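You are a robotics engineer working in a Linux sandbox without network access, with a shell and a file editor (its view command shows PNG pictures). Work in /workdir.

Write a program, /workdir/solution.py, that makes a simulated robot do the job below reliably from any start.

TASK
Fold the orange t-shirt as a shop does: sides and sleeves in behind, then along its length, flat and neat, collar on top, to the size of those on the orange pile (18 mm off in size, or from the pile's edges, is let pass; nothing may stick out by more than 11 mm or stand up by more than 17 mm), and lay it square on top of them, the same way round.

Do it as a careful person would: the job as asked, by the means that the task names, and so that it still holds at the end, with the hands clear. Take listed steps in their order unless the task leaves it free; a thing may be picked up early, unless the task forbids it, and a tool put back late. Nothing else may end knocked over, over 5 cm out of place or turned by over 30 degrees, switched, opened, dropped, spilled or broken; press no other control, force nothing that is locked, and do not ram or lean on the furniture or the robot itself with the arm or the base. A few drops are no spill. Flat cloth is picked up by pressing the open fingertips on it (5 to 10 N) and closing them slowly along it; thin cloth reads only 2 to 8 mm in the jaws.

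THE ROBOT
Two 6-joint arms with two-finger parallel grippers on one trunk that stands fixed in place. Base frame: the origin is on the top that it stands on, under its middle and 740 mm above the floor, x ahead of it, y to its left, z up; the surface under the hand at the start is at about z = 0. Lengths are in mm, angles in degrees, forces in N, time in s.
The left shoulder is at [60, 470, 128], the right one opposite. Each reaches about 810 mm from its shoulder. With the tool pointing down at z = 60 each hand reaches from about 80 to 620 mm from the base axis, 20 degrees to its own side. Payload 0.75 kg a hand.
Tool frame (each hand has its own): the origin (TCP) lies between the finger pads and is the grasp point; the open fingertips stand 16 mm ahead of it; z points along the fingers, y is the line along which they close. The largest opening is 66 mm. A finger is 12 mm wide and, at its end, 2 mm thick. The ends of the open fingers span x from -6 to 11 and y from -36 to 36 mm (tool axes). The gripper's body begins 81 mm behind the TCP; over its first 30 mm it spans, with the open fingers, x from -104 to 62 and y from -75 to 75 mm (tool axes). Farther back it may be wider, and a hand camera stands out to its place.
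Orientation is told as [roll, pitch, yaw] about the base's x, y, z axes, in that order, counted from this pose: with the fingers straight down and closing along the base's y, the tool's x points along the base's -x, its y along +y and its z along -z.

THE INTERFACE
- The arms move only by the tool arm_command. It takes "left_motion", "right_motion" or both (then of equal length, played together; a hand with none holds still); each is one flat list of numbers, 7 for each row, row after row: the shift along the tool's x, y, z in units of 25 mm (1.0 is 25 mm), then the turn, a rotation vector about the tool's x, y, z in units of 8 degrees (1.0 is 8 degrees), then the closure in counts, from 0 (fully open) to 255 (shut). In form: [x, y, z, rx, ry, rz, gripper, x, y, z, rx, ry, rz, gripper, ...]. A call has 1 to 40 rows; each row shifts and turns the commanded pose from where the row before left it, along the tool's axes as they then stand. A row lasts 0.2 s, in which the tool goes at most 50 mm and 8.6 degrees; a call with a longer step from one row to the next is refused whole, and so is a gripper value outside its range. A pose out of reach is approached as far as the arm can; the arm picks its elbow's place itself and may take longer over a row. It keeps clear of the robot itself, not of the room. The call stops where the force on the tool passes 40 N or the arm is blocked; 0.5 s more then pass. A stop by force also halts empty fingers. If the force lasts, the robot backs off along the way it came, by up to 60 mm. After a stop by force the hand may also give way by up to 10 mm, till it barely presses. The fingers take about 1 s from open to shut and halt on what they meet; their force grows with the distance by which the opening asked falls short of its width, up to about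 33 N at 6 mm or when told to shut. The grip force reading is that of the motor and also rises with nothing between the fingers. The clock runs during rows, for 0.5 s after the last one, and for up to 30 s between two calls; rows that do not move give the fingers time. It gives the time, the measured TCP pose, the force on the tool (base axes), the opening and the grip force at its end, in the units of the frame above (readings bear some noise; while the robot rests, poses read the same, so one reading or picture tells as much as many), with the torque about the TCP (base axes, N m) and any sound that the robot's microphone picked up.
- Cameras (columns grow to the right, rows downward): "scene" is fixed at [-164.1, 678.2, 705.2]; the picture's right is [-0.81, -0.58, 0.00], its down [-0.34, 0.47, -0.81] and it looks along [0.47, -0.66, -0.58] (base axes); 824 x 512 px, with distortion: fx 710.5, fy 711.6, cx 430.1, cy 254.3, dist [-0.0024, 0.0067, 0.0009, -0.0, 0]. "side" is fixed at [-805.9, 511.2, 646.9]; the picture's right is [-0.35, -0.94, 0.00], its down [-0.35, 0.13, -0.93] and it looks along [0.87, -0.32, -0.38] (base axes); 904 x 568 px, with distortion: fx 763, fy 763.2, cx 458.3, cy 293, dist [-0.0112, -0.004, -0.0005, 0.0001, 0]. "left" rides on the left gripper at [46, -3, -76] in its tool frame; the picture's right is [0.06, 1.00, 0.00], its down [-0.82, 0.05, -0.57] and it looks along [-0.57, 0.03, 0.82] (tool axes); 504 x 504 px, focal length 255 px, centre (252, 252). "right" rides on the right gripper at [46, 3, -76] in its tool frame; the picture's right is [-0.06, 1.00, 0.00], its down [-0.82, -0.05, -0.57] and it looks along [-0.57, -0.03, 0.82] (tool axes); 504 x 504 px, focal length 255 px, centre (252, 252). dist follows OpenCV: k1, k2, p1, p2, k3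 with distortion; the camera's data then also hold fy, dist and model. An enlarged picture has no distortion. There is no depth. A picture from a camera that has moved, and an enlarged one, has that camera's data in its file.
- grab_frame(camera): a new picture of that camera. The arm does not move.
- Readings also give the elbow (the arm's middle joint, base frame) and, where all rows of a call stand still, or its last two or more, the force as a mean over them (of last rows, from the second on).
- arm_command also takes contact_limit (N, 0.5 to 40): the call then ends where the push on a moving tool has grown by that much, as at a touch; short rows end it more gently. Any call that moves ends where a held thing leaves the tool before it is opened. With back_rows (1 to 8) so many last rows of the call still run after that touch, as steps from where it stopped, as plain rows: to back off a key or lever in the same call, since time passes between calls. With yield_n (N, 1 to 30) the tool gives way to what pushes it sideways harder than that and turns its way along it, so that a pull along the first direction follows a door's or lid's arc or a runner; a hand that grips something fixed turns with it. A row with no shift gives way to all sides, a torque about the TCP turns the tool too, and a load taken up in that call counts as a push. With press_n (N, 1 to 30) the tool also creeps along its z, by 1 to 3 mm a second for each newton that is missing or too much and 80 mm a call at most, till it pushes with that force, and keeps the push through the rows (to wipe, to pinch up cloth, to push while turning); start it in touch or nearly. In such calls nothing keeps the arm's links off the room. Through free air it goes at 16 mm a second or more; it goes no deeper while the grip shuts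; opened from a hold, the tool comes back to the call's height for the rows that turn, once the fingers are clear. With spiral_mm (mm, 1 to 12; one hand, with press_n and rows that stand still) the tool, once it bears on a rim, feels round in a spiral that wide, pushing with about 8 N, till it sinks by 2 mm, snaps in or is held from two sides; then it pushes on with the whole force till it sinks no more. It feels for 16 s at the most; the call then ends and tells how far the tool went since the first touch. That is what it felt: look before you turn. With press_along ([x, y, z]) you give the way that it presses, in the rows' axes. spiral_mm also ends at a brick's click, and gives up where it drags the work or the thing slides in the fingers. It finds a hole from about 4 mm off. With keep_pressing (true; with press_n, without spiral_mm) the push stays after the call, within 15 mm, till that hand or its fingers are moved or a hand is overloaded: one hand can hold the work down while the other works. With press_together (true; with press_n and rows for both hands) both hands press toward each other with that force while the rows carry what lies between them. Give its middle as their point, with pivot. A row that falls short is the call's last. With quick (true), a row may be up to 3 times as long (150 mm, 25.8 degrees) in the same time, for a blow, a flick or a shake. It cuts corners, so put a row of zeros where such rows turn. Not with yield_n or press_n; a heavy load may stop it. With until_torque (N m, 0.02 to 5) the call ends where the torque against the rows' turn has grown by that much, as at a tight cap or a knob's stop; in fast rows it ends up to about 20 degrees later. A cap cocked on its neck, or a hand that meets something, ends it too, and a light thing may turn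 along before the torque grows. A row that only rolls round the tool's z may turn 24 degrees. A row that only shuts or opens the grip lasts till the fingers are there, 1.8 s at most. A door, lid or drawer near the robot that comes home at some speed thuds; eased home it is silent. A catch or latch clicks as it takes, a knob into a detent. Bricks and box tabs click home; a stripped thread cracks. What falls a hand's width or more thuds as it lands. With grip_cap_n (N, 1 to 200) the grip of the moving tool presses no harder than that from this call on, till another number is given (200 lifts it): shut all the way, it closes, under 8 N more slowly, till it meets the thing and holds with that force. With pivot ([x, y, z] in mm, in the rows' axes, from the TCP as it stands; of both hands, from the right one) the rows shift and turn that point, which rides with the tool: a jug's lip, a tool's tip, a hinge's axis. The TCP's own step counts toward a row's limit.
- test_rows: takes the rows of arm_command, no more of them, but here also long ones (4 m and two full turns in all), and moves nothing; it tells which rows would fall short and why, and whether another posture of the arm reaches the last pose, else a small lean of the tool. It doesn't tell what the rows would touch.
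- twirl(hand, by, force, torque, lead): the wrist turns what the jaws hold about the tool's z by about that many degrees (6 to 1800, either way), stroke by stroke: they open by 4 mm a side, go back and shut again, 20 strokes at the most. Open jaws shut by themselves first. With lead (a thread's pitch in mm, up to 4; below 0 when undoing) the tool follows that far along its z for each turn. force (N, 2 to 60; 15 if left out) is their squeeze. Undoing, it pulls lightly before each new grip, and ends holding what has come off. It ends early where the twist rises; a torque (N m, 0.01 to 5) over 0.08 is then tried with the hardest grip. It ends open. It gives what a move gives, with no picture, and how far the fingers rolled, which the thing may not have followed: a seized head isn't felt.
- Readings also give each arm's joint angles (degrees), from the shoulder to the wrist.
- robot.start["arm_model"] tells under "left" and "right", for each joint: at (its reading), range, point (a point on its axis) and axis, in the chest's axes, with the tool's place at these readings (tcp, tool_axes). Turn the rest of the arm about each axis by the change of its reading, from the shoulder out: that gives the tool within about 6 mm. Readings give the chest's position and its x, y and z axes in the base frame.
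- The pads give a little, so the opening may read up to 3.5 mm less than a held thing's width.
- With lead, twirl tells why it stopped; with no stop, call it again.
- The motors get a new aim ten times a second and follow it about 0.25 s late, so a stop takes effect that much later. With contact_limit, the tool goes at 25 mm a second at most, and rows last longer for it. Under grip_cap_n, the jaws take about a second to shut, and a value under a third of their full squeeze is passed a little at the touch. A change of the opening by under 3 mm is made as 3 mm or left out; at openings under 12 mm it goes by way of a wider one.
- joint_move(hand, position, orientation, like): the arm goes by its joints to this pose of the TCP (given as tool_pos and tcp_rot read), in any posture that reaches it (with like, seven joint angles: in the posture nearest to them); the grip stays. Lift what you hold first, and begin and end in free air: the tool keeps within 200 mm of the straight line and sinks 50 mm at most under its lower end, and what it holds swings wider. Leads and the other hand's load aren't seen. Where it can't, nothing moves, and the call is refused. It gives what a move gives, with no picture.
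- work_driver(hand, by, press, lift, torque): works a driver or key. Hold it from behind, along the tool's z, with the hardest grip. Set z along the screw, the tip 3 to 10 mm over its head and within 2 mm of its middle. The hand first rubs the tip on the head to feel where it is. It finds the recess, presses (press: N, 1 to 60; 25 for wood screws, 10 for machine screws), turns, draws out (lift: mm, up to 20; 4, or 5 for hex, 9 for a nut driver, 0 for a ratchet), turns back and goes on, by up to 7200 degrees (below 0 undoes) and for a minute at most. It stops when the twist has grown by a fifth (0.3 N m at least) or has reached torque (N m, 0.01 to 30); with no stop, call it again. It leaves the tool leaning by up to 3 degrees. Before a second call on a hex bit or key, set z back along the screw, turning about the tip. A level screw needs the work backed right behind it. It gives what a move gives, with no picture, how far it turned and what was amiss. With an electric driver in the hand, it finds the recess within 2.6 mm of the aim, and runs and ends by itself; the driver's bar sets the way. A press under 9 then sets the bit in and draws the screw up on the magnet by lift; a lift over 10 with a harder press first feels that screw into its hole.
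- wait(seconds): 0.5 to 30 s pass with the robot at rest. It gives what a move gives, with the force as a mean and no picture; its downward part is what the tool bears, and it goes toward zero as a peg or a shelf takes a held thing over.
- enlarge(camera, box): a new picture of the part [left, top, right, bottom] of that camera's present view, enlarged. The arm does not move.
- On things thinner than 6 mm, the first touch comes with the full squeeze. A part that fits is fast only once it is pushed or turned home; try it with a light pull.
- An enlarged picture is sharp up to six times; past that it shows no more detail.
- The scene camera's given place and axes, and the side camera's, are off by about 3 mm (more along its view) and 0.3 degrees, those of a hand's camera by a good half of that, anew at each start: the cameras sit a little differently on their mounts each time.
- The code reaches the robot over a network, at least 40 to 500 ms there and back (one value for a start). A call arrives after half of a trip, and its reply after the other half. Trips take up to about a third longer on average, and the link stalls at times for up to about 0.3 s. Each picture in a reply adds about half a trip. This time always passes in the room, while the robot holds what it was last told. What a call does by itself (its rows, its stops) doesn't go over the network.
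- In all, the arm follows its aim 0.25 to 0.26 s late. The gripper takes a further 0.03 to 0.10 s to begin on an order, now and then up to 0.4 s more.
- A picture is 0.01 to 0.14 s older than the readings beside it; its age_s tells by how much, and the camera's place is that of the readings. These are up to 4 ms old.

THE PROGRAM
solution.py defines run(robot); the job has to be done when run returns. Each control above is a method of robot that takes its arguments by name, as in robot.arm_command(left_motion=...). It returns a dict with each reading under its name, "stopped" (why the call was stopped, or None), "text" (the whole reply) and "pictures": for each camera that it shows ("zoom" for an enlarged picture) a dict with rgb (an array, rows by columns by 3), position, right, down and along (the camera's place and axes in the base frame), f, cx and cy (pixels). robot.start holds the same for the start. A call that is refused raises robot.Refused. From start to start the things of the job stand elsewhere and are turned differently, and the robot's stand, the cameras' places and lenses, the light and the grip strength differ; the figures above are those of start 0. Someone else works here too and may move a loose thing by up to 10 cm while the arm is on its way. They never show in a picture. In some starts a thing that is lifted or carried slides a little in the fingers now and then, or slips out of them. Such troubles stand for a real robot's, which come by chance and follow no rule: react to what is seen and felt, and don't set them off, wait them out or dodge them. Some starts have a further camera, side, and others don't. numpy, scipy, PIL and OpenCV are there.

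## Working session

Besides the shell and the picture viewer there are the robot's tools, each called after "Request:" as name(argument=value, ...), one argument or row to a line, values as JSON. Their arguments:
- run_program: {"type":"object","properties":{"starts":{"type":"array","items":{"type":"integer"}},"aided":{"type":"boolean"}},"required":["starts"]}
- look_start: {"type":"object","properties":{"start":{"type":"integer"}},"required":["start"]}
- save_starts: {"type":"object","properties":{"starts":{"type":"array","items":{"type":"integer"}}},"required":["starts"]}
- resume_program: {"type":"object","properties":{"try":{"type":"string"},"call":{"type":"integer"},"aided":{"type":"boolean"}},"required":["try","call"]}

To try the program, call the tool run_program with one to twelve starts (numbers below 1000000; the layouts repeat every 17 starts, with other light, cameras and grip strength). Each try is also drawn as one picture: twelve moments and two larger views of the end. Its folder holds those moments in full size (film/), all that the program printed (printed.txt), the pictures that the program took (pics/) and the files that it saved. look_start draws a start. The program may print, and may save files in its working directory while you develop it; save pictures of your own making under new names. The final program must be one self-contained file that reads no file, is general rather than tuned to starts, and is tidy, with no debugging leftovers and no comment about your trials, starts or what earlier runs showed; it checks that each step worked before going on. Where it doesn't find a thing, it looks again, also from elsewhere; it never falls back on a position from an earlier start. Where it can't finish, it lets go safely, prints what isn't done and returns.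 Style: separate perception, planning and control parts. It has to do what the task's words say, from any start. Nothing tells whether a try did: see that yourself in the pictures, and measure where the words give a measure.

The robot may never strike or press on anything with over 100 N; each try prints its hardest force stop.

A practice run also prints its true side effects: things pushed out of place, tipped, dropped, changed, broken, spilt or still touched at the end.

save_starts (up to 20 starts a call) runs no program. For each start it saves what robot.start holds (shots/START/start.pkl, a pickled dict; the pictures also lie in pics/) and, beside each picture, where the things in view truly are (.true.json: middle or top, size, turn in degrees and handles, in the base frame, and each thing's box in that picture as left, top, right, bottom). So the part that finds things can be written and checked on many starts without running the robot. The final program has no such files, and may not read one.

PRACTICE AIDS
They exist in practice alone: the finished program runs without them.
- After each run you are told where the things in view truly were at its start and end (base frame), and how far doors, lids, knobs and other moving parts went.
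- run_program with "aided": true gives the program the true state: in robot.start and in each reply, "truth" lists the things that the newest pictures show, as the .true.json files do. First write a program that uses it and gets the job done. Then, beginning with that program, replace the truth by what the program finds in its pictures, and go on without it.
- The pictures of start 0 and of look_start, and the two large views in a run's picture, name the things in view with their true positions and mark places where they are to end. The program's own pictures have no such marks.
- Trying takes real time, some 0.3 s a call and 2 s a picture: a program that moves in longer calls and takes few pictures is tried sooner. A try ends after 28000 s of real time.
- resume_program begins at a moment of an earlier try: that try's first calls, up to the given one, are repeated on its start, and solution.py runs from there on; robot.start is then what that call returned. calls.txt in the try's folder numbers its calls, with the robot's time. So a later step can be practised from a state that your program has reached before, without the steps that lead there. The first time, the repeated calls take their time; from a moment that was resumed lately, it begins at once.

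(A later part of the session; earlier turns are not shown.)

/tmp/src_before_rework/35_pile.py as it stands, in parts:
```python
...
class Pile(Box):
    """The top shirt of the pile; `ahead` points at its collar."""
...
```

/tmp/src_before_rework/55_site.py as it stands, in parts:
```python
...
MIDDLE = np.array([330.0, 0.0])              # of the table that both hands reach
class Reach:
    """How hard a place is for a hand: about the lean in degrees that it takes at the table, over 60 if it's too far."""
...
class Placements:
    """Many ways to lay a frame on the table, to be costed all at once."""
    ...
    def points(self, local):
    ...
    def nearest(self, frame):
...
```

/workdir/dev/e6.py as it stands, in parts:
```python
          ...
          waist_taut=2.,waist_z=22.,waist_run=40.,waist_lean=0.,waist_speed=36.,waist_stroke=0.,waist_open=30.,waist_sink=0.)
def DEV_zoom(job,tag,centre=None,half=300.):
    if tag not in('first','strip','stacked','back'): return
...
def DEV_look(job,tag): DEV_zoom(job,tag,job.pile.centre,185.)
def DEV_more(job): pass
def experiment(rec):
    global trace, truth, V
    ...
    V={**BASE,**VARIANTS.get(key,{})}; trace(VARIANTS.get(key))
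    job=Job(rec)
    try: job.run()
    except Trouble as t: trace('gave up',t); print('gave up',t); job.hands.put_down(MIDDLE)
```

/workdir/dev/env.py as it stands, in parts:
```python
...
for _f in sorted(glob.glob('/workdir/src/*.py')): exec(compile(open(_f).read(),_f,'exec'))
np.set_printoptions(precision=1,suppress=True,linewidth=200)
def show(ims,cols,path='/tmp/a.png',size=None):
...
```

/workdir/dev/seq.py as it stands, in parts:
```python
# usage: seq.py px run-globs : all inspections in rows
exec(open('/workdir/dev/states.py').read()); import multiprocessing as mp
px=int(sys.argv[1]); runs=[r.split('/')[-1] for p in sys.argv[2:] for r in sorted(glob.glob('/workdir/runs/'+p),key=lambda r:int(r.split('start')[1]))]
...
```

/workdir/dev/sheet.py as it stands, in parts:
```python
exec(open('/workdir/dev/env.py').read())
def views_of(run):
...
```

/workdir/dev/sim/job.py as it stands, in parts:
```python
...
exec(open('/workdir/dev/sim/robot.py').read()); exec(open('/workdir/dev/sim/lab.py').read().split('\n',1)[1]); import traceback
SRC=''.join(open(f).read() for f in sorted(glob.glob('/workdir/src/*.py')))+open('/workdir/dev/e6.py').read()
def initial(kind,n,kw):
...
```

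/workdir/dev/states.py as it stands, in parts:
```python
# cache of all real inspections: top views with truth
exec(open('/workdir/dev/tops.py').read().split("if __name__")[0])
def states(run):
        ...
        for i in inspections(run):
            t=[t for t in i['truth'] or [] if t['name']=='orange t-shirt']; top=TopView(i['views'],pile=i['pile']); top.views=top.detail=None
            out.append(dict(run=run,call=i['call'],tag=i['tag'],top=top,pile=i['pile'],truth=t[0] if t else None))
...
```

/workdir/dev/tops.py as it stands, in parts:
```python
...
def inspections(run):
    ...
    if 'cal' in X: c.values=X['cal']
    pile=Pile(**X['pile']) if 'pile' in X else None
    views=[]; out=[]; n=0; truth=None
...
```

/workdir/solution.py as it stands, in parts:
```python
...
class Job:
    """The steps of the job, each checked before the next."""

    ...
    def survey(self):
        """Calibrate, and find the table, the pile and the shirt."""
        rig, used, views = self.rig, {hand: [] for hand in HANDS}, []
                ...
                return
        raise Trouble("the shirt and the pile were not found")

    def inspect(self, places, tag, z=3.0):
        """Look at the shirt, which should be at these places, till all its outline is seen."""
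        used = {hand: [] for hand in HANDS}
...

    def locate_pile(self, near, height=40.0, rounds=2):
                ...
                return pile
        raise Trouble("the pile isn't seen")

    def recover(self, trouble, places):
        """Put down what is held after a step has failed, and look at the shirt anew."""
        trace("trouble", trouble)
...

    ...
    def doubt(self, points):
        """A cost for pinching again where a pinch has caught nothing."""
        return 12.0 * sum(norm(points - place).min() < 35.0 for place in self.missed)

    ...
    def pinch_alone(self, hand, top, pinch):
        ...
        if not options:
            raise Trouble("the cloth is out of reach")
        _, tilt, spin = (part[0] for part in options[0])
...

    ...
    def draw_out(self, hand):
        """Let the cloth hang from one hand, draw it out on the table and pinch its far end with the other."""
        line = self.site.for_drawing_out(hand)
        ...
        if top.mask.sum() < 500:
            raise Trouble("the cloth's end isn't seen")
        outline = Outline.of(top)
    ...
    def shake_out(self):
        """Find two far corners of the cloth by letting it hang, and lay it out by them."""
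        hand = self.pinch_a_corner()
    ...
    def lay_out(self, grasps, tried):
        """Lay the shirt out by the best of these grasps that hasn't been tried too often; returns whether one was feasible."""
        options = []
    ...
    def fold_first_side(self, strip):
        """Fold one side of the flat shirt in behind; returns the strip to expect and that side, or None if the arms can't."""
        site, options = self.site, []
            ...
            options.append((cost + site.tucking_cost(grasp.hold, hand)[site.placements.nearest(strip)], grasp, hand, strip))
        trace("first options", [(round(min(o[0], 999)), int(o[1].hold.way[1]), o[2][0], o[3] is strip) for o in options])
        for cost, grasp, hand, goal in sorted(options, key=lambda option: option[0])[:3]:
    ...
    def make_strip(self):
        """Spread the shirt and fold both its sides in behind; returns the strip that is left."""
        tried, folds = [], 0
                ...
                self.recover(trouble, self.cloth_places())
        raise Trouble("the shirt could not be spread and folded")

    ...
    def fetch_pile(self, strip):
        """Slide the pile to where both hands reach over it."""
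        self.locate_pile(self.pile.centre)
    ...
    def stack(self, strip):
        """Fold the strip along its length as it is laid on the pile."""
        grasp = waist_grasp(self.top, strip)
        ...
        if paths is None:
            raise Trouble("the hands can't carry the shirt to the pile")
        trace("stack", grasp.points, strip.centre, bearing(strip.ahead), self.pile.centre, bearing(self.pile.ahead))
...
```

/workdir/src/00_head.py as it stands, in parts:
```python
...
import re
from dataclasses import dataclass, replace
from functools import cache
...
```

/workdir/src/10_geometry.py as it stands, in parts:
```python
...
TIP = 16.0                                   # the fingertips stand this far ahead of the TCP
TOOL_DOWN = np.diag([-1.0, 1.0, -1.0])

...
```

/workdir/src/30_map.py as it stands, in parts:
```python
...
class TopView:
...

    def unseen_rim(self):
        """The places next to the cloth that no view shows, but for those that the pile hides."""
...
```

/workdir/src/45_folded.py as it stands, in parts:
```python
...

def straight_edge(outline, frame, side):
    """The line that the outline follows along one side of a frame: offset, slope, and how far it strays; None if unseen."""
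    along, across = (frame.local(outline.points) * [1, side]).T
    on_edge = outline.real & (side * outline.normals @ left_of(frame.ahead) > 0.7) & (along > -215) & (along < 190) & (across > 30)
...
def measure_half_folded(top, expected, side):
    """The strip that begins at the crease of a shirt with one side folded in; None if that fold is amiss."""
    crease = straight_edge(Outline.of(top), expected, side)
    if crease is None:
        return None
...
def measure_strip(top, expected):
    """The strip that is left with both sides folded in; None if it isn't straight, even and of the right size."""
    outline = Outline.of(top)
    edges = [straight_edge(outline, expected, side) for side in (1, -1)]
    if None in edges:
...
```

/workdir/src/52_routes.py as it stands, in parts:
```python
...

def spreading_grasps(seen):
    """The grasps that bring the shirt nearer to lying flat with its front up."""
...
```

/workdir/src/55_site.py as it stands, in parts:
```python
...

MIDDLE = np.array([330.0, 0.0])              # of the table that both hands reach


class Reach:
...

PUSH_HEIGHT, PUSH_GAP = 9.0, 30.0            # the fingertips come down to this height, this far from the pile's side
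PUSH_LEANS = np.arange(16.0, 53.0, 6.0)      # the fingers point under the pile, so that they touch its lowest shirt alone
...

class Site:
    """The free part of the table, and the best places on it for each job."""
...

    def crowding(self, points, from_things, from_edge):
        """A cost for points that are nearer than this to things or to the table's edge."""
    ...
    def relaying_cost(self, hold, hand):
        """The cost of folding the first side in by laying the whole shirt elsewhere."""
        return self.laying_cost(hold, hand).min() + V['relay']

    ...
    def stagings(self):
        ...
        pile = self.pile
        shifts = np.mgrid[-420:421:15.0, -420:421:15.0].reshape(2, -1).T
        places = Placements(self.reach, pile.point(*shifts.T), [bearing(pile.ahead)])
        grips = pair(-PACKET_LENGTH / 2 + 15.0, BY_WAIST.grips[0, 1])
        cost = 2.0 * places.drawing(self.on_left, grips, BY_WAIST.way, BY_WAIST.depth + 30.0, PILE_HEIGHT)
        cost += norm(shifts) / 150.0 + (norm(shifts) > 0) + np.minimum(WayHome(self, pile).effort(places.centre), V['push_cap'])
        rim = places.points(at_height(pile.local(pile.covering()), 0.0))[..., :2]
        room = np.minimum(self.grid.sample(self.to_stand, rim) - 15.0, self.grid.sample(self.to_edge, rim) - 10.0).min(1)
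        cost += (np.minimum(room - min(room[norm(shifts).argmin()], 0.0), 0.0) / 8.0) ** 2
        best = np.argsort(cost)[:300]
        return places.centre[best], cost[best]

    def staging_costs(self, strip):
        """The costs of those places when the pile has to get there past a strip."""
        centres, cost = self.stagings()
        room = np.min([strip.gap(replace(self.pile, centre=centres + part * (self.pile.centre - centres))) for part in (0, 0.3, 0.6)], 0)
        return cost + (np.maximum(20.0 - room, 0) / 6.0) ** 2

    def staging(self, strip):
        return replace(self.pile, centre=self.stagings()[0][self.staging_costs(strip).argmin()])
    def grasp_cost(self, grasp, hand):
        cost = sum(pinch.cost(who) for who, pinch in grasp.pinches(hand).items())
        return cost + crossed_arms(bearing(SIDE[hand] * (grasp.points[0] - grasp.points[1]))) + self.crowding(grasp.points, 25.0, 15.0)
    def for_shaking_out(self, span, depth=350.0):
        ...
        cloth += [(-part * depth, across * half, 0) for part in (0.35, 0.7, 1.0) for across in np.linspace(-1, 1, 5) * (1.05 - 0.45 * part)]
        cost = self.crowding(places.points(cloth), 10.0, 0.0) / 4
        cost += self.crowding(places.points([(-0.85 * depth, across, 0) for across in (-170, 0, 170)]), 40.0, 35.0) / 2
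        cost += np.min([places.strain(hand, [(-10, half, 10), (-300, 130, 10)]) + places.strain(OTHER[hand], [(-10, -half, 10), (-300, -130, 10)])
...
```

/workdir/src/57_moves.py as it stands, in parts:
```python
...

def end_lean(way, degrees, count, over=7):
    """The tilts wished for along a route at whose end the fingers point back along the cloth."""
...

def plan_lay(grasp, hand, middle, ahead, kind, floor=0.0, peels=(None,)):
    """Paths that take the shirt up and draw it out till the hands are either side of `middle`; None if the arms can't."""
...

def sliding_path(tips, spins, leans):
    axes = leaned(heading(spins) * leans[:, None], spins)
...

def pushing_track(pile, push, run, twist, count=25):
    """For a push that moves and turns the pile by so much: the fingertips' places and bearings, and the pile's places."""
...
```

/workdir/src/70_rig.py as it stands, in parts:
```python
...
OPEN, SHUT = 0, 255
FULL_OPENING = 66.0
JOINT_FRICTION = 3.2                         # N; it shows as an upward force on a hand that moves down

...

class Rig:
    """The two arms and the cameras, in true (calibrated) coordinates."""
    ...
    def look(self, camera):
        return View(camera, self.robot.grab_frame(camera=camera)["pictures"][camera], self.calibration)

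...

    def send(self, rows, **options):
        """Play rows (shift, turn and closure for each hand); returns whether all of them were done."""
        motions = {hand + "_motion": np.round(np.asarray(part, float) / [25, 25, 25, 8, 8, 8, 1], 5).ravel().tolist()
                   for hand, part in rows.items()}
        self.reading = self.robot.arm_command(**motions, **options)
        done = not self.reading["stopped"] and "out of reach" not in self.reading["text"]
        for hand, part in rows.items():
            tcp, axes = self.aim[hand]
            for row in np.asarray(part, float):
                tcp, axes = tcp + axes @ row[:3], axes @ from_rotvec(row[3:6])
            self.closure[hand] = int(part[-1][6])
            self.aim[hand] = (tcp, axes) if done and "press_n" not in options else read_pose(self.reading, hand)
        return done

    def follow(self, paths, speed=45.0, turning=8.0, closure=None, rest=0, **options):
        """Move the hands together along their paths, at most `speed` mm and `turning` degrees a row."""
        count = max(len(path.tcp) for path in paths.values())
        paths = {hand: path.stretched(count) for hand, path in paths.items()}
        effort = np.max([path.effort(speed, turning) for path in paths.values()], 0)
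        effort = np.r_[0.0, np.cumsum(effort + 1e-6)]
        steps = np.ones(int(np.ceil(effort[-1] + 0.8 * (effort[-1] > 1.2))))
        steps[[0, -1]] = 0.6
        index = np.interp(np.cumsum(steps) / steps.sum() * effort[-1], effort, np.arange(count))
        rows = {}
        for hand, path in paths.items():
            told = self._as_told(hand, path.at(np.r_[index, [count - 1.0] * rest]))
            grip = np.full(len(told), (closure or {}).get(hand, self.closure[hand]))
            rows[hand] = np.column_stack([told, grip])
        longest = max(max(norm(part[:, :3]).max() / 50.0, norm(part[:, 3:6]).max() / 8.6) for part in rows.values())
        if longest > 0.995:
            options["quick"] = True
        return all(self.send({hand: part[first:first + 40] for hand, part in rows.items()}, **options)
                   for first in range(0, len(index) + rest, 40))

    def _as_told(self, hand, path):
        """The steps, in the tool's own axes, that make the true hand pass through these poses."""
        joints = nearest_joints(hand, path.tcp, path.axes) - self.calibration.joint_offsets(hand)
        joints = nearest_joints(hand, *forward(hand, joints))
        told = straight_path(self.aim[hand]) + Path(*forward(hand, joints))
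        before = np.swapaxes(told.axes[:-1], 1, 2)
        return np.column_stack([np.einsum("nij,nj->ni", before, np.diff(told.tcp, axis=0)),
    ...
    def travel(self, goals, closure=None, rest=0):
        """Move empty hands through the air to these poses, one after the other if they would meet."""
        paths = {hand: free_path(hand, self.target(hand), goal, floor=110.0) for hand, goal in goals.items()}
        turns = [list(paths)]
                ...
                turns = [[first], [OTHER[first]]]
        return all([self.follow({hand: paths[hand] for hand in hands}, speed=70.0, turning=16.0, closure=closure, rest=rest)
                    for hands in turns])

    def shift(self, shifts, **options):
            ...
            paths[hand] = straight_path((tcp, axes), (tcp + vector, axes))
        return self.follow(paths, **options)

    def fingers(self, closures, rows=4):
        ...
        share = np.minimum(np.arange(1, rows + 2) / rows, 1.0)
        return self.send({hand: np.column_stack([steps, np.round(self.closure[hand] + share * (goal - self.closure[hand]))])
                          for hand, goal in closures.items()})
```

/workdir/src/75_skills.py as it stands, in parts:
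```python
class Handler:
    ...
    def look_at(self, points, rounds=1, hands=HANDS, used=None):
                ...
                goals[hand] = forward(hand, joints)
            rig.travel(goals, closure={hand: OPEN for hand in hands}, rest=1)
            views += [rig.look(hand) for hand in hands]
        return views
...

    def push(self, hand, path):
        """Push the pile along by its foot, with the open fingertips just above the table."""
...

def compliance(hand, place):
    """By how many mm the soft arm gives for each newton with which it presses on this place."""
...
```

```bash
cd /workdir; cat > dev/ed.py <<'E'
def sub(f,a,b,n=1):
    s=open(f).read(); assert a in s,(f,a[:60]); open(f,'w').write(s.replace(a,b) if n==0 else s.replace(a,b,n))
def cut(f,a,b,new):
    s=open(f).read(); i=s.index(a); j=len(s) if b is None else s.index(b,i); open(f,'w').write(s[:i]+new+s[j:])
E
python3 - <<'E'
exec(open('/workdir/dev/ed.py').read())
sub('src/00_head.py','from dataclasses','from contextlib import suppress\nfrom dataclasses')
f='src/55_site.py'
cut(f,'PUSH_HEIGHT, PUSH_GAP','class Site','''PUSH_LEANS = np.arange(4.0, 53.0, 6.0)       # the fingers point at the pile's foot, which keeps the hand off its top
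HARD_PUSH = 6.0                              # the cost of a posture that is too strained to push with


def foot_contact(pile, ways):
    """How the open fingers push the pile these ways without turning it: flat on a side, or with a corner between them.

    Returns the middle between their leading edges, from the pile's middle, and the direction in which they face.
    """
    local = ways @ pile.axes().T
    signs, slope = np.where(local < 0, -1.0, 1.0), bearing(np.abs(local))[..., None]
    facing = np.select([slope < 28.0, slope > 57.0], [np.array([1.0, 0.0]), np.array([0.0, 1.0])], unit([1.0, 1.0]))
    on_side = -np.abs(local) / np.max(np.abs(local) / (PILE_SIZE / 2), -1, keepdims=True).clip(1e-9)
    touch = np.where(facing.min(-1, keepdims=True) > 0, FULL_OPENING / 2 * facing - PILE_SIZE / 2, on_side)
    return touch * signs @ pile.axes(), facing * signs @ pile.axes()


def pushing_postures(hand, flip, edges, facing):
    """For fingers whose leading edges are at these places: the fingertips, the spins, and the cost of each lean.

    With a `flip` of -1 the hand is turned half round.
    """
    tips = edges - at_height((8.5 - 2.5 * flip) * facing, 0.0)
    spins = np.broadcast_to(bearing(facing) + 90.0 * (1 - flip), len(tips))
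    leans, spread = np.meshgrid(PUSH_LEANS, spins)
    costs = pinch_cost(hand, tips[:, None], spread, flip * leans)
    return tips, spins, costs - (leans / 25.0) ** 2 + ((leans - 22.0) / 20.0) ** 2


''')
sub(f,'''    def crowding(self''','''    def room_for(self, centres):
        """The room that the pile would have at these places, from the robot's stand and the table's edge."""
        rim = centres[..., None, :] + self.pile.covering(25.0) - self.pile.centre
        return np.minimum(self.grid.sample(self.to_stand, rim) - 15.0, self.grid.sample(self.to_edge, rim) - 10.0).min(-1)

    def crowding(self''')
sub(f,"+ V['relay']","+ 3.0")
cut(f,'        shifts = np.mgrid[-420','    def staging_costs','''        shifts = np.mgrid[-420:421:15.0, -420:421:15.0].reshape(2, -1).T
        places = Placements(self.reach, pile.point(*shifts.T), [bearing(pile.ahead)])
        grips = pair(WAIST_ALLOWANCE - PACKET_LENGTH / 2, BY_WAIST.grips[0, 1])
        cost = 2.0 * places.drawing(self.on_left, grips, BY_WAIST.way, BY_WAIST.depth + 30.0, PILE_HEIGHT)
        cost += norm(shifts) / 150.0 + 2.5 * (norm(shifts) > 0)
        cost += (np.minimum(self.room_for(places.centre) - min(self.room_for(pile.centre), 0.0), 0.0) / 8.0) ** 2
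        best = np.argsort(cost)[:400]
        return places.centre[best], cost[best] + self.homeward_costs(places.centre[best])

    def homeward_costs(self, centres):
        """How hard it is to push the pile straight back from these places."""
        shifts = self.pile.centre - centres
        touch, facing = foot_contact(self.pile, unit(shifts))
        costs = [[pushing_postures(hand, flip, at_height(centres + touch + part * shifts, 0.0), facing)[2].min(1)
                  for hand in HANDS for flip in (1, -1)] for part in (0.0, 0.33, 0.67, 1.0)]
        return np.minimum(np.min(costs, 1), 2 * HARD_PUSH).mean(0) * (norm(shifts) > 1.0)

''')
sub(f,'pinch.cost(who)','pinch.cost(who, self.pile)')
sub(f,'''        cost = self.crowding(places.points(cloth), 10.0, 0.0) / 4
''','''        cost = self.crowding(places.points(cloth), 15.0, -20.0) / 1.5 + self.crowding(places.points(at_height(pair(0.0, half), 0.0)), 55.0, 10.0)
''')
f='src/57_moves.py'
cut(f,'def end_lean','def sliding_path','''PUSH_GAP = 30.0                              # the fingers come down so far from what they are to push
PUSH_HEIGHT, PAT_HEIGHT = 9.0, PILE_HEIGHT + 4.0


def plan_lay(grasp, hand, middle, ahead, pile, floor=0.0, peels=(None,)):
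    """Paths that take the shirt up and draw it out till the hands are either side of `middle`; None if the arms can't."""
    hold, axes = grasp.hold, np.array([ahead, left_of(ahead)])
    span, line = norm(grasp.points[0] - grasp.points[1]), hold.grips[0] - hold.grips[1]
    slack = np.clip(norm(line) - span, 0.0, 16.0) if hold is BY_HEM else 0.0
    arm = unit(line) @ axes * ((span + slack) / 2 + (TAUT / 2 if hold is BY_WAIST else TAUT))
    ends = {who: at_height(middle + way * arm, floor + hold.touch.height) for who, way in ((hand, 1), (OTHER[hand], -1))}
    for run_up, peel in itertools.product((hold.run_up, 15.0), peels):
        routes, turns = laying_routes(grasp.tips(hand), ends, hold.way @ axes, hold.depth, run_up, floor, peel)
        paths, cost = plan_pinch_and_carry(grasp.pinches(hand), routes, turns, pile)
        trace("lay plan", run_up, cost, turns[-1])
        if cost < AWKWARD:
            return paths
    return None


def plan_lay_in_frame(grasp, hand, goal, pile):
    return plan_lay(grasp, hand, goal.point(*grasp.hold.grips.mean(0) - 6.0 * grasp.hold.way), goal.ahead, pile)


def plan_tuck(grasp, hand, strip, pile):
    """Paths that fold a side in where the shirt lies; None if the arms can't."""
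    routes = tucking_routes(grasp.tips(hand), grasp.hold.way @ strip.axes(), grasp.hold.touch.height)
    paths, cost = plan_pinch_and_carry(grasp.pinches(hand), routes, 0.0, pile)
    trace("tuck plan", cost)
    return paths if cost < AWKWARD else None


def plan_stacking(grasp, hand, strip, pile):
    """Paths that lift the strip by its waist and lay it, doubled, on the pile; None if the arms can't."""
    middle = pile.point(WAIST_ALLOWANCE - PACKET_LENGTH / 2, 0.0)
    peels = [part * BY_WAIST.depth * strip.ahead for part in (0.8, 0.4, 0.0)]
    return plan_lay(grasp, hand, middle, pile.ahead, pile, PILE_HEIGHT, peels)


''')
cut(f,'def pushing_track',None,'''def sweeps(edges, facing):
    """Ways for the fingers' leading edges to pass through as many of these places as can be: count, cost, hand and path."""
    for hand, flip in itertools.product(HANDS, (1, -1)):
        tips, spins, costs = pushing_postures(hand, flip, edges, facing)
        count = np.cumprod(costs.min(1) < HARD_PUSH).sum()
        if count > 3:
            leans = flip * ndimage.gaussian_filter1d(PUSH_LEANS[costs[:count].argmin(1)], 1.5, mode="nearest")
            yield count, costs[:count].min(1).max(), hand, sliding_path(tips[:count], spins[:count], leans)


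def plan_push(site, pile, goal):
    """The hand and the path of the push that brings the pile nearest to the goal, and its shift; None if none helps."""
    wanted = goal.centre - pile.centre
    best = norm(wanted) - 4.0, None
    for way in heading(bearing(wanted) + np.arange(-60.0, 61.0, 15.0)):
        touch, facing = foot_contact(pile, way)
        shifts = np.linspace(0.0, way @ wanted, 16)[:, None] * way
        if site.room_for(pile.centre + shifts).min() > min(site.room_for(np.array([pile.centre, goal.centre])).min(), 0.0) - 12.0:
            edges = at_height(pile.centre + touch + np.vstack([-PUSH_GAP * facing, shifts]), PUSH_HEIGHT)
            for count, cost, hand, path in sweeps(edges, facing):
                rest = norm(wanted - shifts[count - 2]) + 2.0 * cost
                if rest < best[0]:
                    best = rest, (hand, path, shifts[count - 2])
    trace("push plan", pile.local(goal.centre), best[0], *([best[1][0], best[1][2] @ pile.axes().T] if best[1] else []))
    return best[1]


def plan_pat(place, outward, overhang):
    """The hand and the path that pat in cloth which stands out over the pile's edge at this place; None if no hand can."""
    edges = at_height(place + np.linspace(overhang + 20.0, -V['pat_in'], 6)[:, None] * outward, PAT_HEIGHT)
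    options = [option for option in sweeps(edges, -outward) if option[0] == len(edges)]
    return min(options, key=lambda option: option[1])[2:] if options else None
''')
sub('src/10_geometry.py','TOOL_DOWN = np','FULL_OPENING = 66.0\nTOOL_DOWN = np')
f='src/70_rig.py'
sub(f,'FULL_OPENING = 66.0\n','')
cut(f,'    def send(','    def _as_told','''    def send(self, rows, **options):
        """Play rows (shift, turn and closure for each hand); returns how many were played before the call ended."""
        motions = {hand + "_motion": np.round(np.asarray(part, float) / [25, 25, 25, 8, 8, 8, 1], 5).ravel().tolist()
                   for hand, part in rows.items()}
        try:
            self.reading = self.robot.arm_command(**motions, **options)
        except self.robot.Refused as refusal:
            self.reading = self.robot.wait(seconds=0.5)
            self.aim.update({hand: read_pose(self.reading, hand) for hand in rows})
            raise Trouble("the robot refused a move") from refusal
        aims = {hand: list(itertools.accumulate(part, stepped, initial=self.aim[hand])) for hand, part in rows.items()}
        stopped = self.reading["stopped"]
        ends = [int(row) for row in re.findall(r"(?:stopped in|as the arm can:) row (\\d+)", self.reading["text"])]
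        played = min(ends + [len(part) for part in rows.values() if not (stopped and ends)],
                     key=lambda row: sum(norm(aims[hand][row][0] - read_pose(self.reading, hand)[0]) for hand in rows))
        for hand, part in rows.items():
            self.closure[hand] = int(part[played - 1][6])
            self.aim[hand] = read_pose(self.reading, hand) if stopped or "press_n" in options else aims[hand][played]
        if stopped and "held thing" not in stopped:
            raise Trouble("the arms were stopped on their way")
        return played

    def follow(self, paths, speed=45.0, turning=8.0, closure=None, rest=0, **options):
        """Move the hands together along their paths, at most `speed` mm and `turning` degrees a row."""
        count = max(len(path.tcp) for path in paths.values())
        paths = {hand: path.stretched(count) for hand, path in paths.items()}
        effort = np.max([path.effort(speed, turning) for path in paths.values()], 0)
        effort = np.r_[0.0, np.cumsum(effort + 1e-6)]
        steps = np.ones(int(np.ceil(effort[-1] + 0.8 * (effort[-1] > 1.2))))
        steps[[0, -1]] = 0.6
        index = np.r_[np.interp(np.cumsum(steps) / steps.sum() * effort[-1], effort, np.arange(count)), [count - 1.0] * rest]
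        while len(index):
            rows = {}
            for hand, path in paths.items():
                told = self._as_told(hand, path.at(index[:40]))
                rows[hand] = np.column_stack([told, np.full(len(told), (closure or {}).get(hand, self.closure[hand]))])
            longest = max(max(norm(part[:, :3]).max() / 50.0, norm(part[:, 3:6]).max() / 8.6) for part in rows.values())
            index = index[self.send(rows, **options, **({"quick": True} if longest > 0.995 else {})):]

''')
sub(f,'class Rig:','''def stepped(pose, row):
    tcp, axes = pose
    return tcp + axes @ row[:3], axes @ from_rotvec(row[3:6])


class Rig:''')
sub(f,'floor=110.0','floor=130.0')
sub(f,'''        return all([self.follow({hand: paths[hand] for hand in hands}, speed=70.0, turning=16.0, closure=closure, rest=rest)
                    for hands in turns])
''','''        for hands in turns:
            self.follow({hand: paths[hand] for hand in hands}, speed=70.0, turning=16.0, closure=closure, rest=rest)
''')
sub(f,'        return self.follow(paths, **options)','        self.follow(paths, **options)')
cut(f,'        return self.send({hand: np.column_stack([steps',None,'''        ramps = {hand: np.column_stack([steps, np.round(self.closure[hand] + share * (goal - self.closure[hand]))])
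                 for hand, goal in closures.items()}
        if self.send(ramps) < rows:
            self.send({hand: np.r_[np.zeros(6), goal][None] for hand, goal in closures.items()})
''')
f='src/75_skills.py'
sub(f,'''            rig.travel(goals, closure={hand: OPEN for hand in hands}, rest=1)
''','''            with suppress(Trouble):
                rig.travel(goals, closure={hand: OPEN for hand in hands}, rest=1)
''')
cut(f,'    def push(','def compliance','''    def push(self, hand, path, opening=FULL_OPENING):
        """Come down at the start of a level path, sweep along it with the open fingers, back off and rise."""
        rig, start = self.rig, (path.tcp[0], path.axes[0])
        rig.travel({hand: (at_height(start[0], 140.0), start[1]), OTHER[hand]: parked(OTHER[hand])}, closure={hand: closure_for(opening)})
        rig.follow({hand: straight_path(rig.target(hand), (start[0] + 6.0 * UP, start[1]))}, speed=25.0)
        error = self.aim_error(hand, start) + 6.0 * UP
        rig.follow({hand: straight_path(rig.target(hand)) + Path(path.tcp + error, path.axes)}, speed=22.0, turning=6.0)
        trace("pushed", error, self.aim_error(hand, (path.tcp[-1], path.axes[-1])), tilt_and_spin(path.axes[-1])[0], rig.pressure(hand))
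        tcp, axes = rig.target(hand)
        back = tcp + 22.0 * unit((path.tcp[0] - path.tcp[1]) * [1, 1, 0]) + 8.0 * UP
        rig.follow({hand: straight_path((tcp, axes), (back, axes), (at_height(back, 140.0), axes))}, speed=25.0)

    def pinch(self, poses, touch=Touch()):
        """Pinch up the cloth in these poses; raises Trouble if a hand stays empty."""
        force = self.press(poses, touch.opening, touch.force)
        self.holding |= set(poses)
        self.rig.fingers({hand: SHUT for hand in poses}, touch.rows)
        trace("pinched", *[x for h in poses for x in (h, self.aim_error(h, poses[h]), self.rig.gap(h), tilt_and_spin(poses[h][1])[0], force[h])])
        self.check_hold()

    def empty(self):
        """The hands that should hold cloth and don't."""
        return sorted(hand for hand in self.holding if self.rig.gap(hand) < 0.8)

    def check_hold(self):
        if self.empty():
            raise Trouble("the %s hand holds no cloth" % self.empty()[0])

    def carry(self, paths, speed):
        self.rig.follow(paths, speed=speed)
        self.check_hold()

    def lay(self, paths, hold, frame):
        """Pinch the cloth at the start of these paths, carry it along them and let it go at their end, in this frame."""
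        self.pinch({hand: (path.tcp[0], path.axes[0]) for hand, path in paths.items()}, hold.touch)
        self.carry(paths, hold.speed)
        if hold not in (BY_SLEEVES, BY_HEM):
            self.rig.shift({hand: self.aim_error(hand, (path.tcp[-1], path.axes[-1])) for hand, path in paths.items()}, speed=10.0, rest=1)
        trace("placed", *[x for h, p in paths.items() for x in (h, self.rig.tip(h), self.aim_error(h, (p.tcp[-1], p.axes[-1])), tilt_and_spin(p.axes[-1])[0], self.rig.pressure(h))])
        self.let_go(list(paths), hold.touch.release, hold.touch.stroke * hold.way @ frame.axes())

    def let_go(self, hands, opening=Touch.release, stroke=np.zeros(2)):
        """Open the fingers, draw them off the cloth along a vector, and rise."""
        self.rig.fingers({hand: closure_for(opening) for hand in hands}, rows=3)
        self.holding -= set(hands)
        paths = {}
        for hand in hands:
            tip, (tilt, spin) = self.start_of(hand)
            route = tip + at_height(np.outer([0.0, 0.5, 1.0, 1.0, 1.0], stroke), np.array([0.0, 1.0, 3.0, 35.0, 70.0]))
            paths[hand] = carry_path(hand, route, spin, tilt, None, wish=tilt)[0]
        self.rig.follow(paths, speed=25.0)

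    def put_down(self):
        """Lower whatever the hands still hold towards the middle of the table, let it go, and lift them clear."""
        for hand in sorted(HANDS, key=lambda hand: (hand in self.holding, self.rig.gap(hand))):
            tip, (tilt, spin) = self.start_of(hand)
            with suppress(Trouble):
                if hand in self.holding and hand not in self.empty() and tip[2] > 110.0:
                    route = np.linspace(tip, at_height(MIDDLE + [0.0, SIDE[hand] * 110.0], 85.0), 15)
                    self.rig.follow({hand: carry_path(hand, route, spin, tilt, None)[0]}, speed=35.0)
            with suppress(Trouble):
                if hand in self.holding or tip[2] < 110.0:
                    self.let_go([hand])
                if tip[2] > 110.0:
                    self.rig.travel({hand: parked(hand)})
        self.holding.clear()


''')
E
cat > src/80_job.py <<'E'


# =============================================================================
# The job
# =============================================================================

WHOLE_TABLE = at_height(np.mgrid[-20:800:80, -600:601:80].reshape(2, -1).T, 0.0)
MOST_TROUBLES = 14


class Job:
    """The steps of the job, each checked before the next."""

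    def __init__(self, robot):
        self.rig = Rig(robot)
        self.hands = Handler(self.rig)
        self.reach = Reach()
        self.random = np.random.default_rng(1)
        self.site = self.top = None
        self.pile = self.mark = None         # where the pile is now, and the print that shows on top of it
        self.found = None                    # the same when the pile was first seen
        self.home = None                     # where the pile is to end
        self.missed = []                     # places where a pinch caught nothing
        self.troubles = 0

    def may_go_on(self, time_needed=0.0):
        return self.rig.reading["time_s"] + time_needed < V['time'] and self.troubles < MOST_TROUBLES

    # ----- looking -----

    def survey(self):
        """Calibrate, and find the table, the pile and the shirt."""
        rig, used, views = self.rig, {hand: [] for hand in HANDS}, []
        fixed = [View(name, picture, rig.calibration) for name, picture in rig.robot.start["pictures"].items() if name not in HANDS]
        for _ in range(3):
            views += self.hands.look_at(WHOLE_TABLE, 3, used=used)
            cloth = cloth_in_view(views)[0]
            if len(cloth) < 100:
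                continue
            close = self.hands.look_at(spots_around(cloth, 25.0, 30.0, 35.0), 3, used=used)
            views += close
            agreement = calibrate(rig.calibration, views[-14:] + fixed)
            trace("calib", 100 * agreement); rig.robot.extra['cal'] = rig.calibration.values
            self.found = find_pile(views[-12:]) if agreement > 0.5 else None
            if self.found:
                self.pile, self.mark = self.found
                self.site = Site(find_table(views), self.pile, self.reach)
                self.top = TopView(close, pile=self.pile)
                trace("pile", self.pile.centre, bearing(self.pile.ahead), self.pile.local(self.mark.centre), self.mark.height); rig.robot.extra['pile'] = vars(self.pile)
                return
        raise Trouble("the shirt and the pile were not found")

    def print_on_pile(self, views):
        """The print that was last seen on top of the pile, as these views show it; None if they don't."""
        mark = find_print(views, self.mark.centre, self.mark.height)
        alike = mark and abs(mark.height - self.mark.height) < 14.0 and abs(mark.offset_from(self.mark)[1]) < 35.0
        return mark if alike else None

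    def move_pile(self, pile):
        self.pile, self.mark = pile, self.mark.moved_like(self.pile, pile)

    def locate_pile(self, expected):
        """Look for the pile where it is expected; returns whether it was seen."""
        self.move_pile(expected)
        used, views = {hand: [] for hand in HANDS}, []
        for margin in (150.0, 200.0, 260.0):
            views += self.hands.look_at(spots_around([self.mark.centre], margin, self.mark.height), 2, used=used)
            mark = self.print_on_pile(views)
            if mark:
                self.move_pile(self.pile.moved_like(self.mark, mark))
                trace("pileat", self.pile.centre, bearing(self.pile.ahead), mark.height, len(views)); truth()
                return True
        trace("pile unseen")
        return False

    def inspect(self, places, tag, z=3.0):
        """Look at the shirt, which should be at these places, till all its outline is seen."""
        used = {hand: [] for hand in HANDS}
        views = self.hands.look_at(spots_around(places, 70.0, 0.0, 55.0), 2, used=used)
        mark = self.print_on_pile(views)
        if mark and mark.offset_from(self.mark)[0] > 20.0:
            self.locate_pile(self.pile.moved_like(self.mark, mark))
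            self.site = Site(self.site.table, self.pile, self.reach)
        for _ in range(3):
            self.top = TopView(views, z=z, pile=self.pile)
            unseen = self.top.unseen_rim() if self.top.shows_cloth() else WHOLE_TABLE
            if len(unseen) < 40:
                break
            views += self.hands.look_at(spots_around(unseen, 130.0), 1, used=used)
        trace("inspect", tag, len(views)); truth(); DEV_zoom(self, tag)

    def recover(self, trouble, places):
        """Put down what is held after a step has failed, and look at the shirt anew."""
        trace("trouble", trouble)
        self.troubles += 1
        lifted = any(self.rig.tip(hand)[2] > 70.0 for hand in self.hands.holding)
        self.missed += [self.rig.tip(hand) for hand in self.hands.empty()]
        self.hands.put_down()
        self.inspect(spots_around([MIDDLE], 250.0) if lifted or not len(places) else places, "trouble")

    def doubt(self, points):
        """A cost for pinching again where a pinch has caught nothing."""
        return 12.0 * sum(norm(points - place).min() < 35.0 for place in self.missed)

    # ----- spreading -----

    def pinch_alone(self, hand, pinch, top=None):
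        options = pinch.options(hand, self.pile)
        if not options:
            raise Trouble("the cloth is out of reach")
        _, tilt, spin = (part[0] for part in options[0])
        point = pinch.point if top is None else fingers_fit(top, pinch.point[:2], spin + 90.0, Touch.opening, 24.0)
        axes = leaned(tilt, spin)
        self.hands.pinch({hand: (point - TIP * axes[:, 2], axes)})

    def pinch_a_corner(self):
        """Pinch a corner of the cloth that stands well out, or else its part on the pile; returns the hand that has it."""
        options = [(-300.0, Pinch(at_height(corner, PILE_HEIGHT + 3.0), 0.0, 90.0), None)
                   for corner in [*self.pile.corners(-45.0), self.pile.centre]]
        if self.top.shows_cloth():
            options += [(score - 15 * self.site.crowding(pinch.point[None], 45.0, 25.0), pinch, self.top)
                        for score, pinch in corner_pinches(self.top)]
        _, hand, pinch, top = max(
            ((score - 10 * self.doubt(pinch.point[None]) - 6 * pinch.cost(hand, self.pile) - self.random.uniform(0, 25), hand, pinch, top)
             for score, pinch, top in options for hand in HANDS), key=lambda option: option[0])
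        self.pinch_alone(hand, pinch, top)
        return hand

    def draw_out(self, hand):
        """Let the cloth hang from one hand, draw it out on the table and pinch its far end with the other."""
        line, other = self.site.for_drawing_out(hand), OTHER[hand]
        self.hands.carry(plan_drawing_out(hand, *self.hands.start_of(hand), line, self.pile), 48.0)
        used = {other: []}
        for margin in (90.0, 200.0):
            views = self.hands.look_at(spots_around(line.point(np.arange(0, 200, 40.0), 0.0), margin), hands=[other], used=used)
            top = TopView(views, pile=self.pile)
            trace("tail", len(views)); truth()
            if top.shows_cloth(2000.0):
                self.pinch_alone(other, tail_pinch(top, self.rig.tip(hand)), top)
                return norm(self.rig.tip("left") - self.rig.tip("right"))
        raise Trouble("the cloth's end isn't seen")

    def shake_out(self):
        """Find two far corners of the cloth by letting it hang, and lay it out by them."""
        hand = self.pinch_a_corner()
        span = self.draw_out(hand)
        for wanted in (505.0, 472.0, 472.0):
            trace("span", span)
            if span > wanted:
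                break
            self.hands.let_go([hand])
            self.rig.travel({hand: parked(hand)})
            hand = OTHER[hand]
            span = self.draw_out(hand)
        frame = self.site.for_shaking_out(span)
        trace("shake", span, frame.centre, bearing(frame.ahead))
        self.hands.carry(plan_shaking_out({hand: self.hands.start_of(hand) for hand in HANDS}, span, frame, self.site), 45.0)
        self.hands.let_go(HANDS)
        self.inspect(np.vstack([frame.point(-depth, np.linspace(-1, 1, 9) * (span / 2 - 0.4 * depth)) for depth in (0, 100, 200, 300)]), "shake")

    def lay_out(self, grasps, tried):
        """Lay the shirt out by the best of these grasps that hasn't been tried too often; returns whether one was feasible."""
        options = []
        for grasp, hand in itertools.product(grasps, HANDS):
            goal, cost = self.site.placements.best(self.site.laying_cost(grasp.hold, hand))
            cost += self.site.grasp_cost(grasp, hand) + self.doubt(grasp.points) + 45.0 * (grasp.hold is BY_SLEEVES) + 2.0 * (not grasp.face_up)
            if sum(done.hold is grasp.hold for done in tried) < (3 if grasp.hold is BY_HEM else 2):
                options.append((cost, grasp, hand, goal))
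        trace("options", [(round(min(o[0], 999)), o[1].hold is BY_HEM, o[2][0]) for o in options])
        for cost, grasp, hand, goal in sorted(options, key=lambda option: option[0])[:4]:
            paths = plan_lay_in_frame(grasp, hand, goal, self.pile) if cost < 120.0 else None
            if paths:
                kind = 'hem' if grasp.hold is BY_HEM else 'sleeve'
                trace("lay", kind, hand, grasp.points, goal.centre, bearing(goal.ahead))
                tried.append(grasp)
                self.hands.lay(paths, grasp.hold, goal)
                self.inspect(goal.point(*np.vstack([PATTERN.points[::10], 0.5 * PATTERN.points[::20]]).T), kind)
                return True
        return False

    # ----- folding -----

    def fold_first_side(self, flat):
        """Fold one side of the flat shirt in behind; returns the strip to expect and that side, or None if the arms can't."""
        site, options = self.site, []
        for grasp, hand in itertools.product([side_grasp(self.top, flat, side) for side in (1, -1)], HANDS):
            cost = site.grasp_cost(grasp, hand) + self.doubt(grasp.points)
            goal, laying = site.placements.best(site.laying_cost(grasp.hold, hand))
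            options.append((cost + laying + RELAYING, grasp, hand, goal))
            options.append((cost + site.tucking_cost(grasp.hold, hand)[site.placements.nearest(flat)], grasp, hand, flat))
        trace("first options", [(round(min(o[0], 999)), int(o[1].hold.way[1]), o[2][0], o[3] is flat) for o in options])
        for cost, grasp, hand, goal in sorted(options, key=lambda option: option[0])[:3]:
            paths = (plan_tuck if goal is flat else plan_lay_in_frame)(grasp, hand, goal, self.pile) if cost < 80.0 else None
            if paths:
                trace("first", goal is flat, hand, grasp.hold.way[1], grasp.points, goal.centre, bearing(goal.ahead))
                self.hands.lay(paths, grasp.hold, goal)
                self.inspect(goal.point(*PATTERN.points[::10].T), "first", 6.0)
                return goal, int(grasp.hold.way[1])
        return None

    def fold_second_side(self, expected, done):
        """Fold the other side in behind, to suit the first; returns the strip, or None if a fold is amiss."""
        for _ in range(3):
            strip = measure_half_folded(self.top, expected, done)
            if strip is None:
                return None
            grasp = side_grasp(self.top, strip, -done)
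            hands = sorted(HANDS, key=lambda hand: self.site.grasp_cost(grasp, hand))
            paths = plan_tuck(grasp, hands[0], strip, self.pile) or plan_tuck(grasp, hands[1], strip, self.pile)
            if paths is None:
                return None
            try:
                trace("second", hands[0], grasp.points, strip.centre, bearing(strip.ahead))
                self.hands.lay(paths, grasp.hold, strip)
            except Trouble as trouble:
                self.recover(trouble, strip.point(*PATTERN.points[::10].T))
                continue
            self.inspect(strip.covering(), "strip", 9.0)
            return measure_strip(self.top, strip)
        return None

    def make_strip(self):
        """Spread the shirt and fold both its sides in behind; returns the strip that is left."""
        tried = []
        while self.may_go_on():
            try:
                seen = Sighting(self.top, bool(tried) and tried[-1].face_up) if self.top.shows_cloth() else None
                trace("seen", *(["collar" * bool(seen.collar), "hem" * bool(seen.hem), seen.hem and seen.hem.width, "up" * seen.face_up, "flat" * bool(seen.flat)] if seen else []))
                folded = seen and seen.flat and self.fold_first_side(seen.flat)
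                if folded:
                    strip = self.fold_second_side(*folded)
                    if strip:
                        return strip
                elif not (seen and self.lay_out(spreading_grasps(seen), tried)):
                    tried = []
                    self.shake_out()
            except Trouble as trouble:
                self.recover(trouble, self.top.places())
        raise Trouble("the shirt could not be spread and folded")

    # ----- stacking -----

    def fetch_pile(self, strip):
        """Slide the pile to where both hands reach over it."""
        if not self.locate_pile(self.pile):
            raise Trouble("the pile isn't seen")
        self.home = self.home or home_between(self.found[0], self.pile)
        goal = Site(self.site.table, self.pile, self.reach).staging(replace(strip, length=strip.length + 20.0, width=strip.width + 30.0))
        for _ in range(3):
            plan = plan_drag(self.pile, goal, PILE_HEIGHT - 1.0) if self.pile.offset_from(goal)[0] > 25.0 else None
            if plan is None:
                return
            self.hands.drag(*plan)
            if not self.locate_pile(goal):
                raise Trouble("the pile isn't seen")

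    def return_pile(self):
        """Push the pile back to where it belongs; returns whether it is there."""
        for _ in range(6):
            plan = plan_push(self.site, self.pile, self.home) if self.pile.offset_from(self.home)[0] > 16.0 else None
            if plan is None:
                break
            hand, path, shift = plan
            try:
                self.hands.push(hand, path)
            except Trouble:
                self.hands.put_down()
                shift = shift / 2
            self.locate_pile(replace(self.pile, centre=self.pile.centre + shift))
            DEV_look(self, 'back')
        trace("home", *self.pile.offset_from(self.home))
        return (np.abs(self.pile.offset_from(self.home)) < [35.0, 25.0]).all()

    def stack(self, strip):
        """Fold the strip along its length as it is laid on the pile."""
        while strip and self.troubles < MOST_TROUBLES:
            grasp = waist_grasp(self.top, strip)
            paths = plan_stacking(grasp, self.site.on_left, strip, self.pile)
            if paths is None:
                raise Trouble("the hands can't carry the shirt to the pile")
            try:
                trace("stack", grasp.points, strip.centre, bearing(strip.ahead), self.pile.centre, bearing(self.pile.ahead))
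                self.hands.lay(paths, BY_WAIST, self.pile)
                return
            except Trouble as trouble:
                self.recover(trouble, strip.covering())
                strip = measure_strip(self.top, strip)
        raise Trouble("the shirt came undone on its way to the pile")

    def look_at_packet(self):
        """Pictures of the folded shirt on the pile, and its print in them."""
        used, views = {hand: [] for hand in HANDS}, []
        for margin in (170.0, 220.0):
            views += self.hands.look_at(spots_around([self.pile.centre], margin, LOADED_HEIGHT), 3, used=used)
            mark = find_print(views, self.pile.centre, LOADED_HEIGHT)
            if mark:
                self.mark = mark
                break
        trace("packet", len(views), *([self.pile.local(mark.centre), mark.offset_from(self.pile)[1], mark.height] if mark else [])); truth()
        trace("over", overhangs(views, self.pile)[0][:, ::2].astype(int).tolist()); DEV_look(self, 'stacked')
        return views, mark

    def tidy(self):
        """Pat in what stands out over the pile's sides."""
        views, mark = self.look_at_packet()
        patted = False
        for over, places, outward in list(zip(*overhangs(views, self.pile)))[1:]:
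            plan = plan_pat(pat_place(over, places), outward, over.max()) if V['pat_min'] < over.max() < 35.0 else None
            if plan:
                self.hands.push(*plan, V['pat_open'])
                patted = True
        if patted:
            views, mark = self.look_at_packet()

    def run(self):
        self.survey()
        strip = self.make_strip()
        try:
            self.fetch_pile(strip)
            self.stack(strip)
            self.tidy()
        finally:
            self.return_pile()
        self.rig.travel({hand: parked(hand) for hand in HANDS})
E
python3 - <<'E'
exec(open('/workdir/dev/ed.py').read())
sub('src/55_site.py',".min() + 3.0",".min() + RELAYING")
sub('src/55_site.py',"that both hands reach\n","that both hands reach\nRELAYING = 3.0                               # the cost of moving the shirt in its first fold\n")
sub('src/30_map.py','    def unseen_rim','''    def shows_cloth(self, area=8000.0):
        return self.mask.sum() * self.grid.step ** 2 > area

    def places(self):
        return self.grid.points()[self.mask][::150]

    def unseen_rim''')
sub('src/52_routes.py','def spreading_grasps','''def tip_pinch(top, place, pointing):
    closing = bearing(pointing) + 90.0
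    return Pinch(fingers_fit(top, place - 14.0 * pointing, closing, Touch.opening), closing, 90.0)


def corner_pinches(top):
    """Pinches at the corners of a heap, each with a score for how well its corner stands out."""
    outline = Outline.of(top)
    sharp, pointing = outline.sharpness()
    score = 0.5 * sharp + norm(outline.points - outline.points.mean(0)) - 1000 * ~outline.real
    return [(score[k], tip_pinch(top, outline.points[k], pointing[k]))
            for k in np.nonzero(score == ndimage.maximum_filter1d(score, 15, mode="wrap"))[0]]


def tail_pinch(top, held):
    """The pinch at the end of the cloth that is farthest from where it is held."""
    outline = Outline.of(top)
    sharp, pointing = outline.sharpness()
    k = (norm(outline.points - held[:2]) + 0.15 * sharp - 1000 * ~outline.real).argmax()
    return tip_pinch(top, outline.points[k], pointing[k])


def spreading_grasps''')
sub('src/57_moves.py','def plan_lay(','''def plan_drawing_out(hand, tip, posture, line, pile):
    """The path on which one hand lifts the cloth till it hangs free and draws it out along a line."""
    end = at_height(line.point(490.0, 0.0), 75.0)
    routes, _ = laying_routes({hand: tip}, {hand: end}, line.ahead, 555.0, run_up=-65.0)
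    turns = ease(np.linspace(0, 1.6, len(routes[hand]))) * wrap(bearing(end - SHOULDER[hand]) - posture[1]) * 0.7
    return plan_carry(routes, {hand: posture}, turns, pile)[0]


def plan_shaking_out(starts, span, frame, site):
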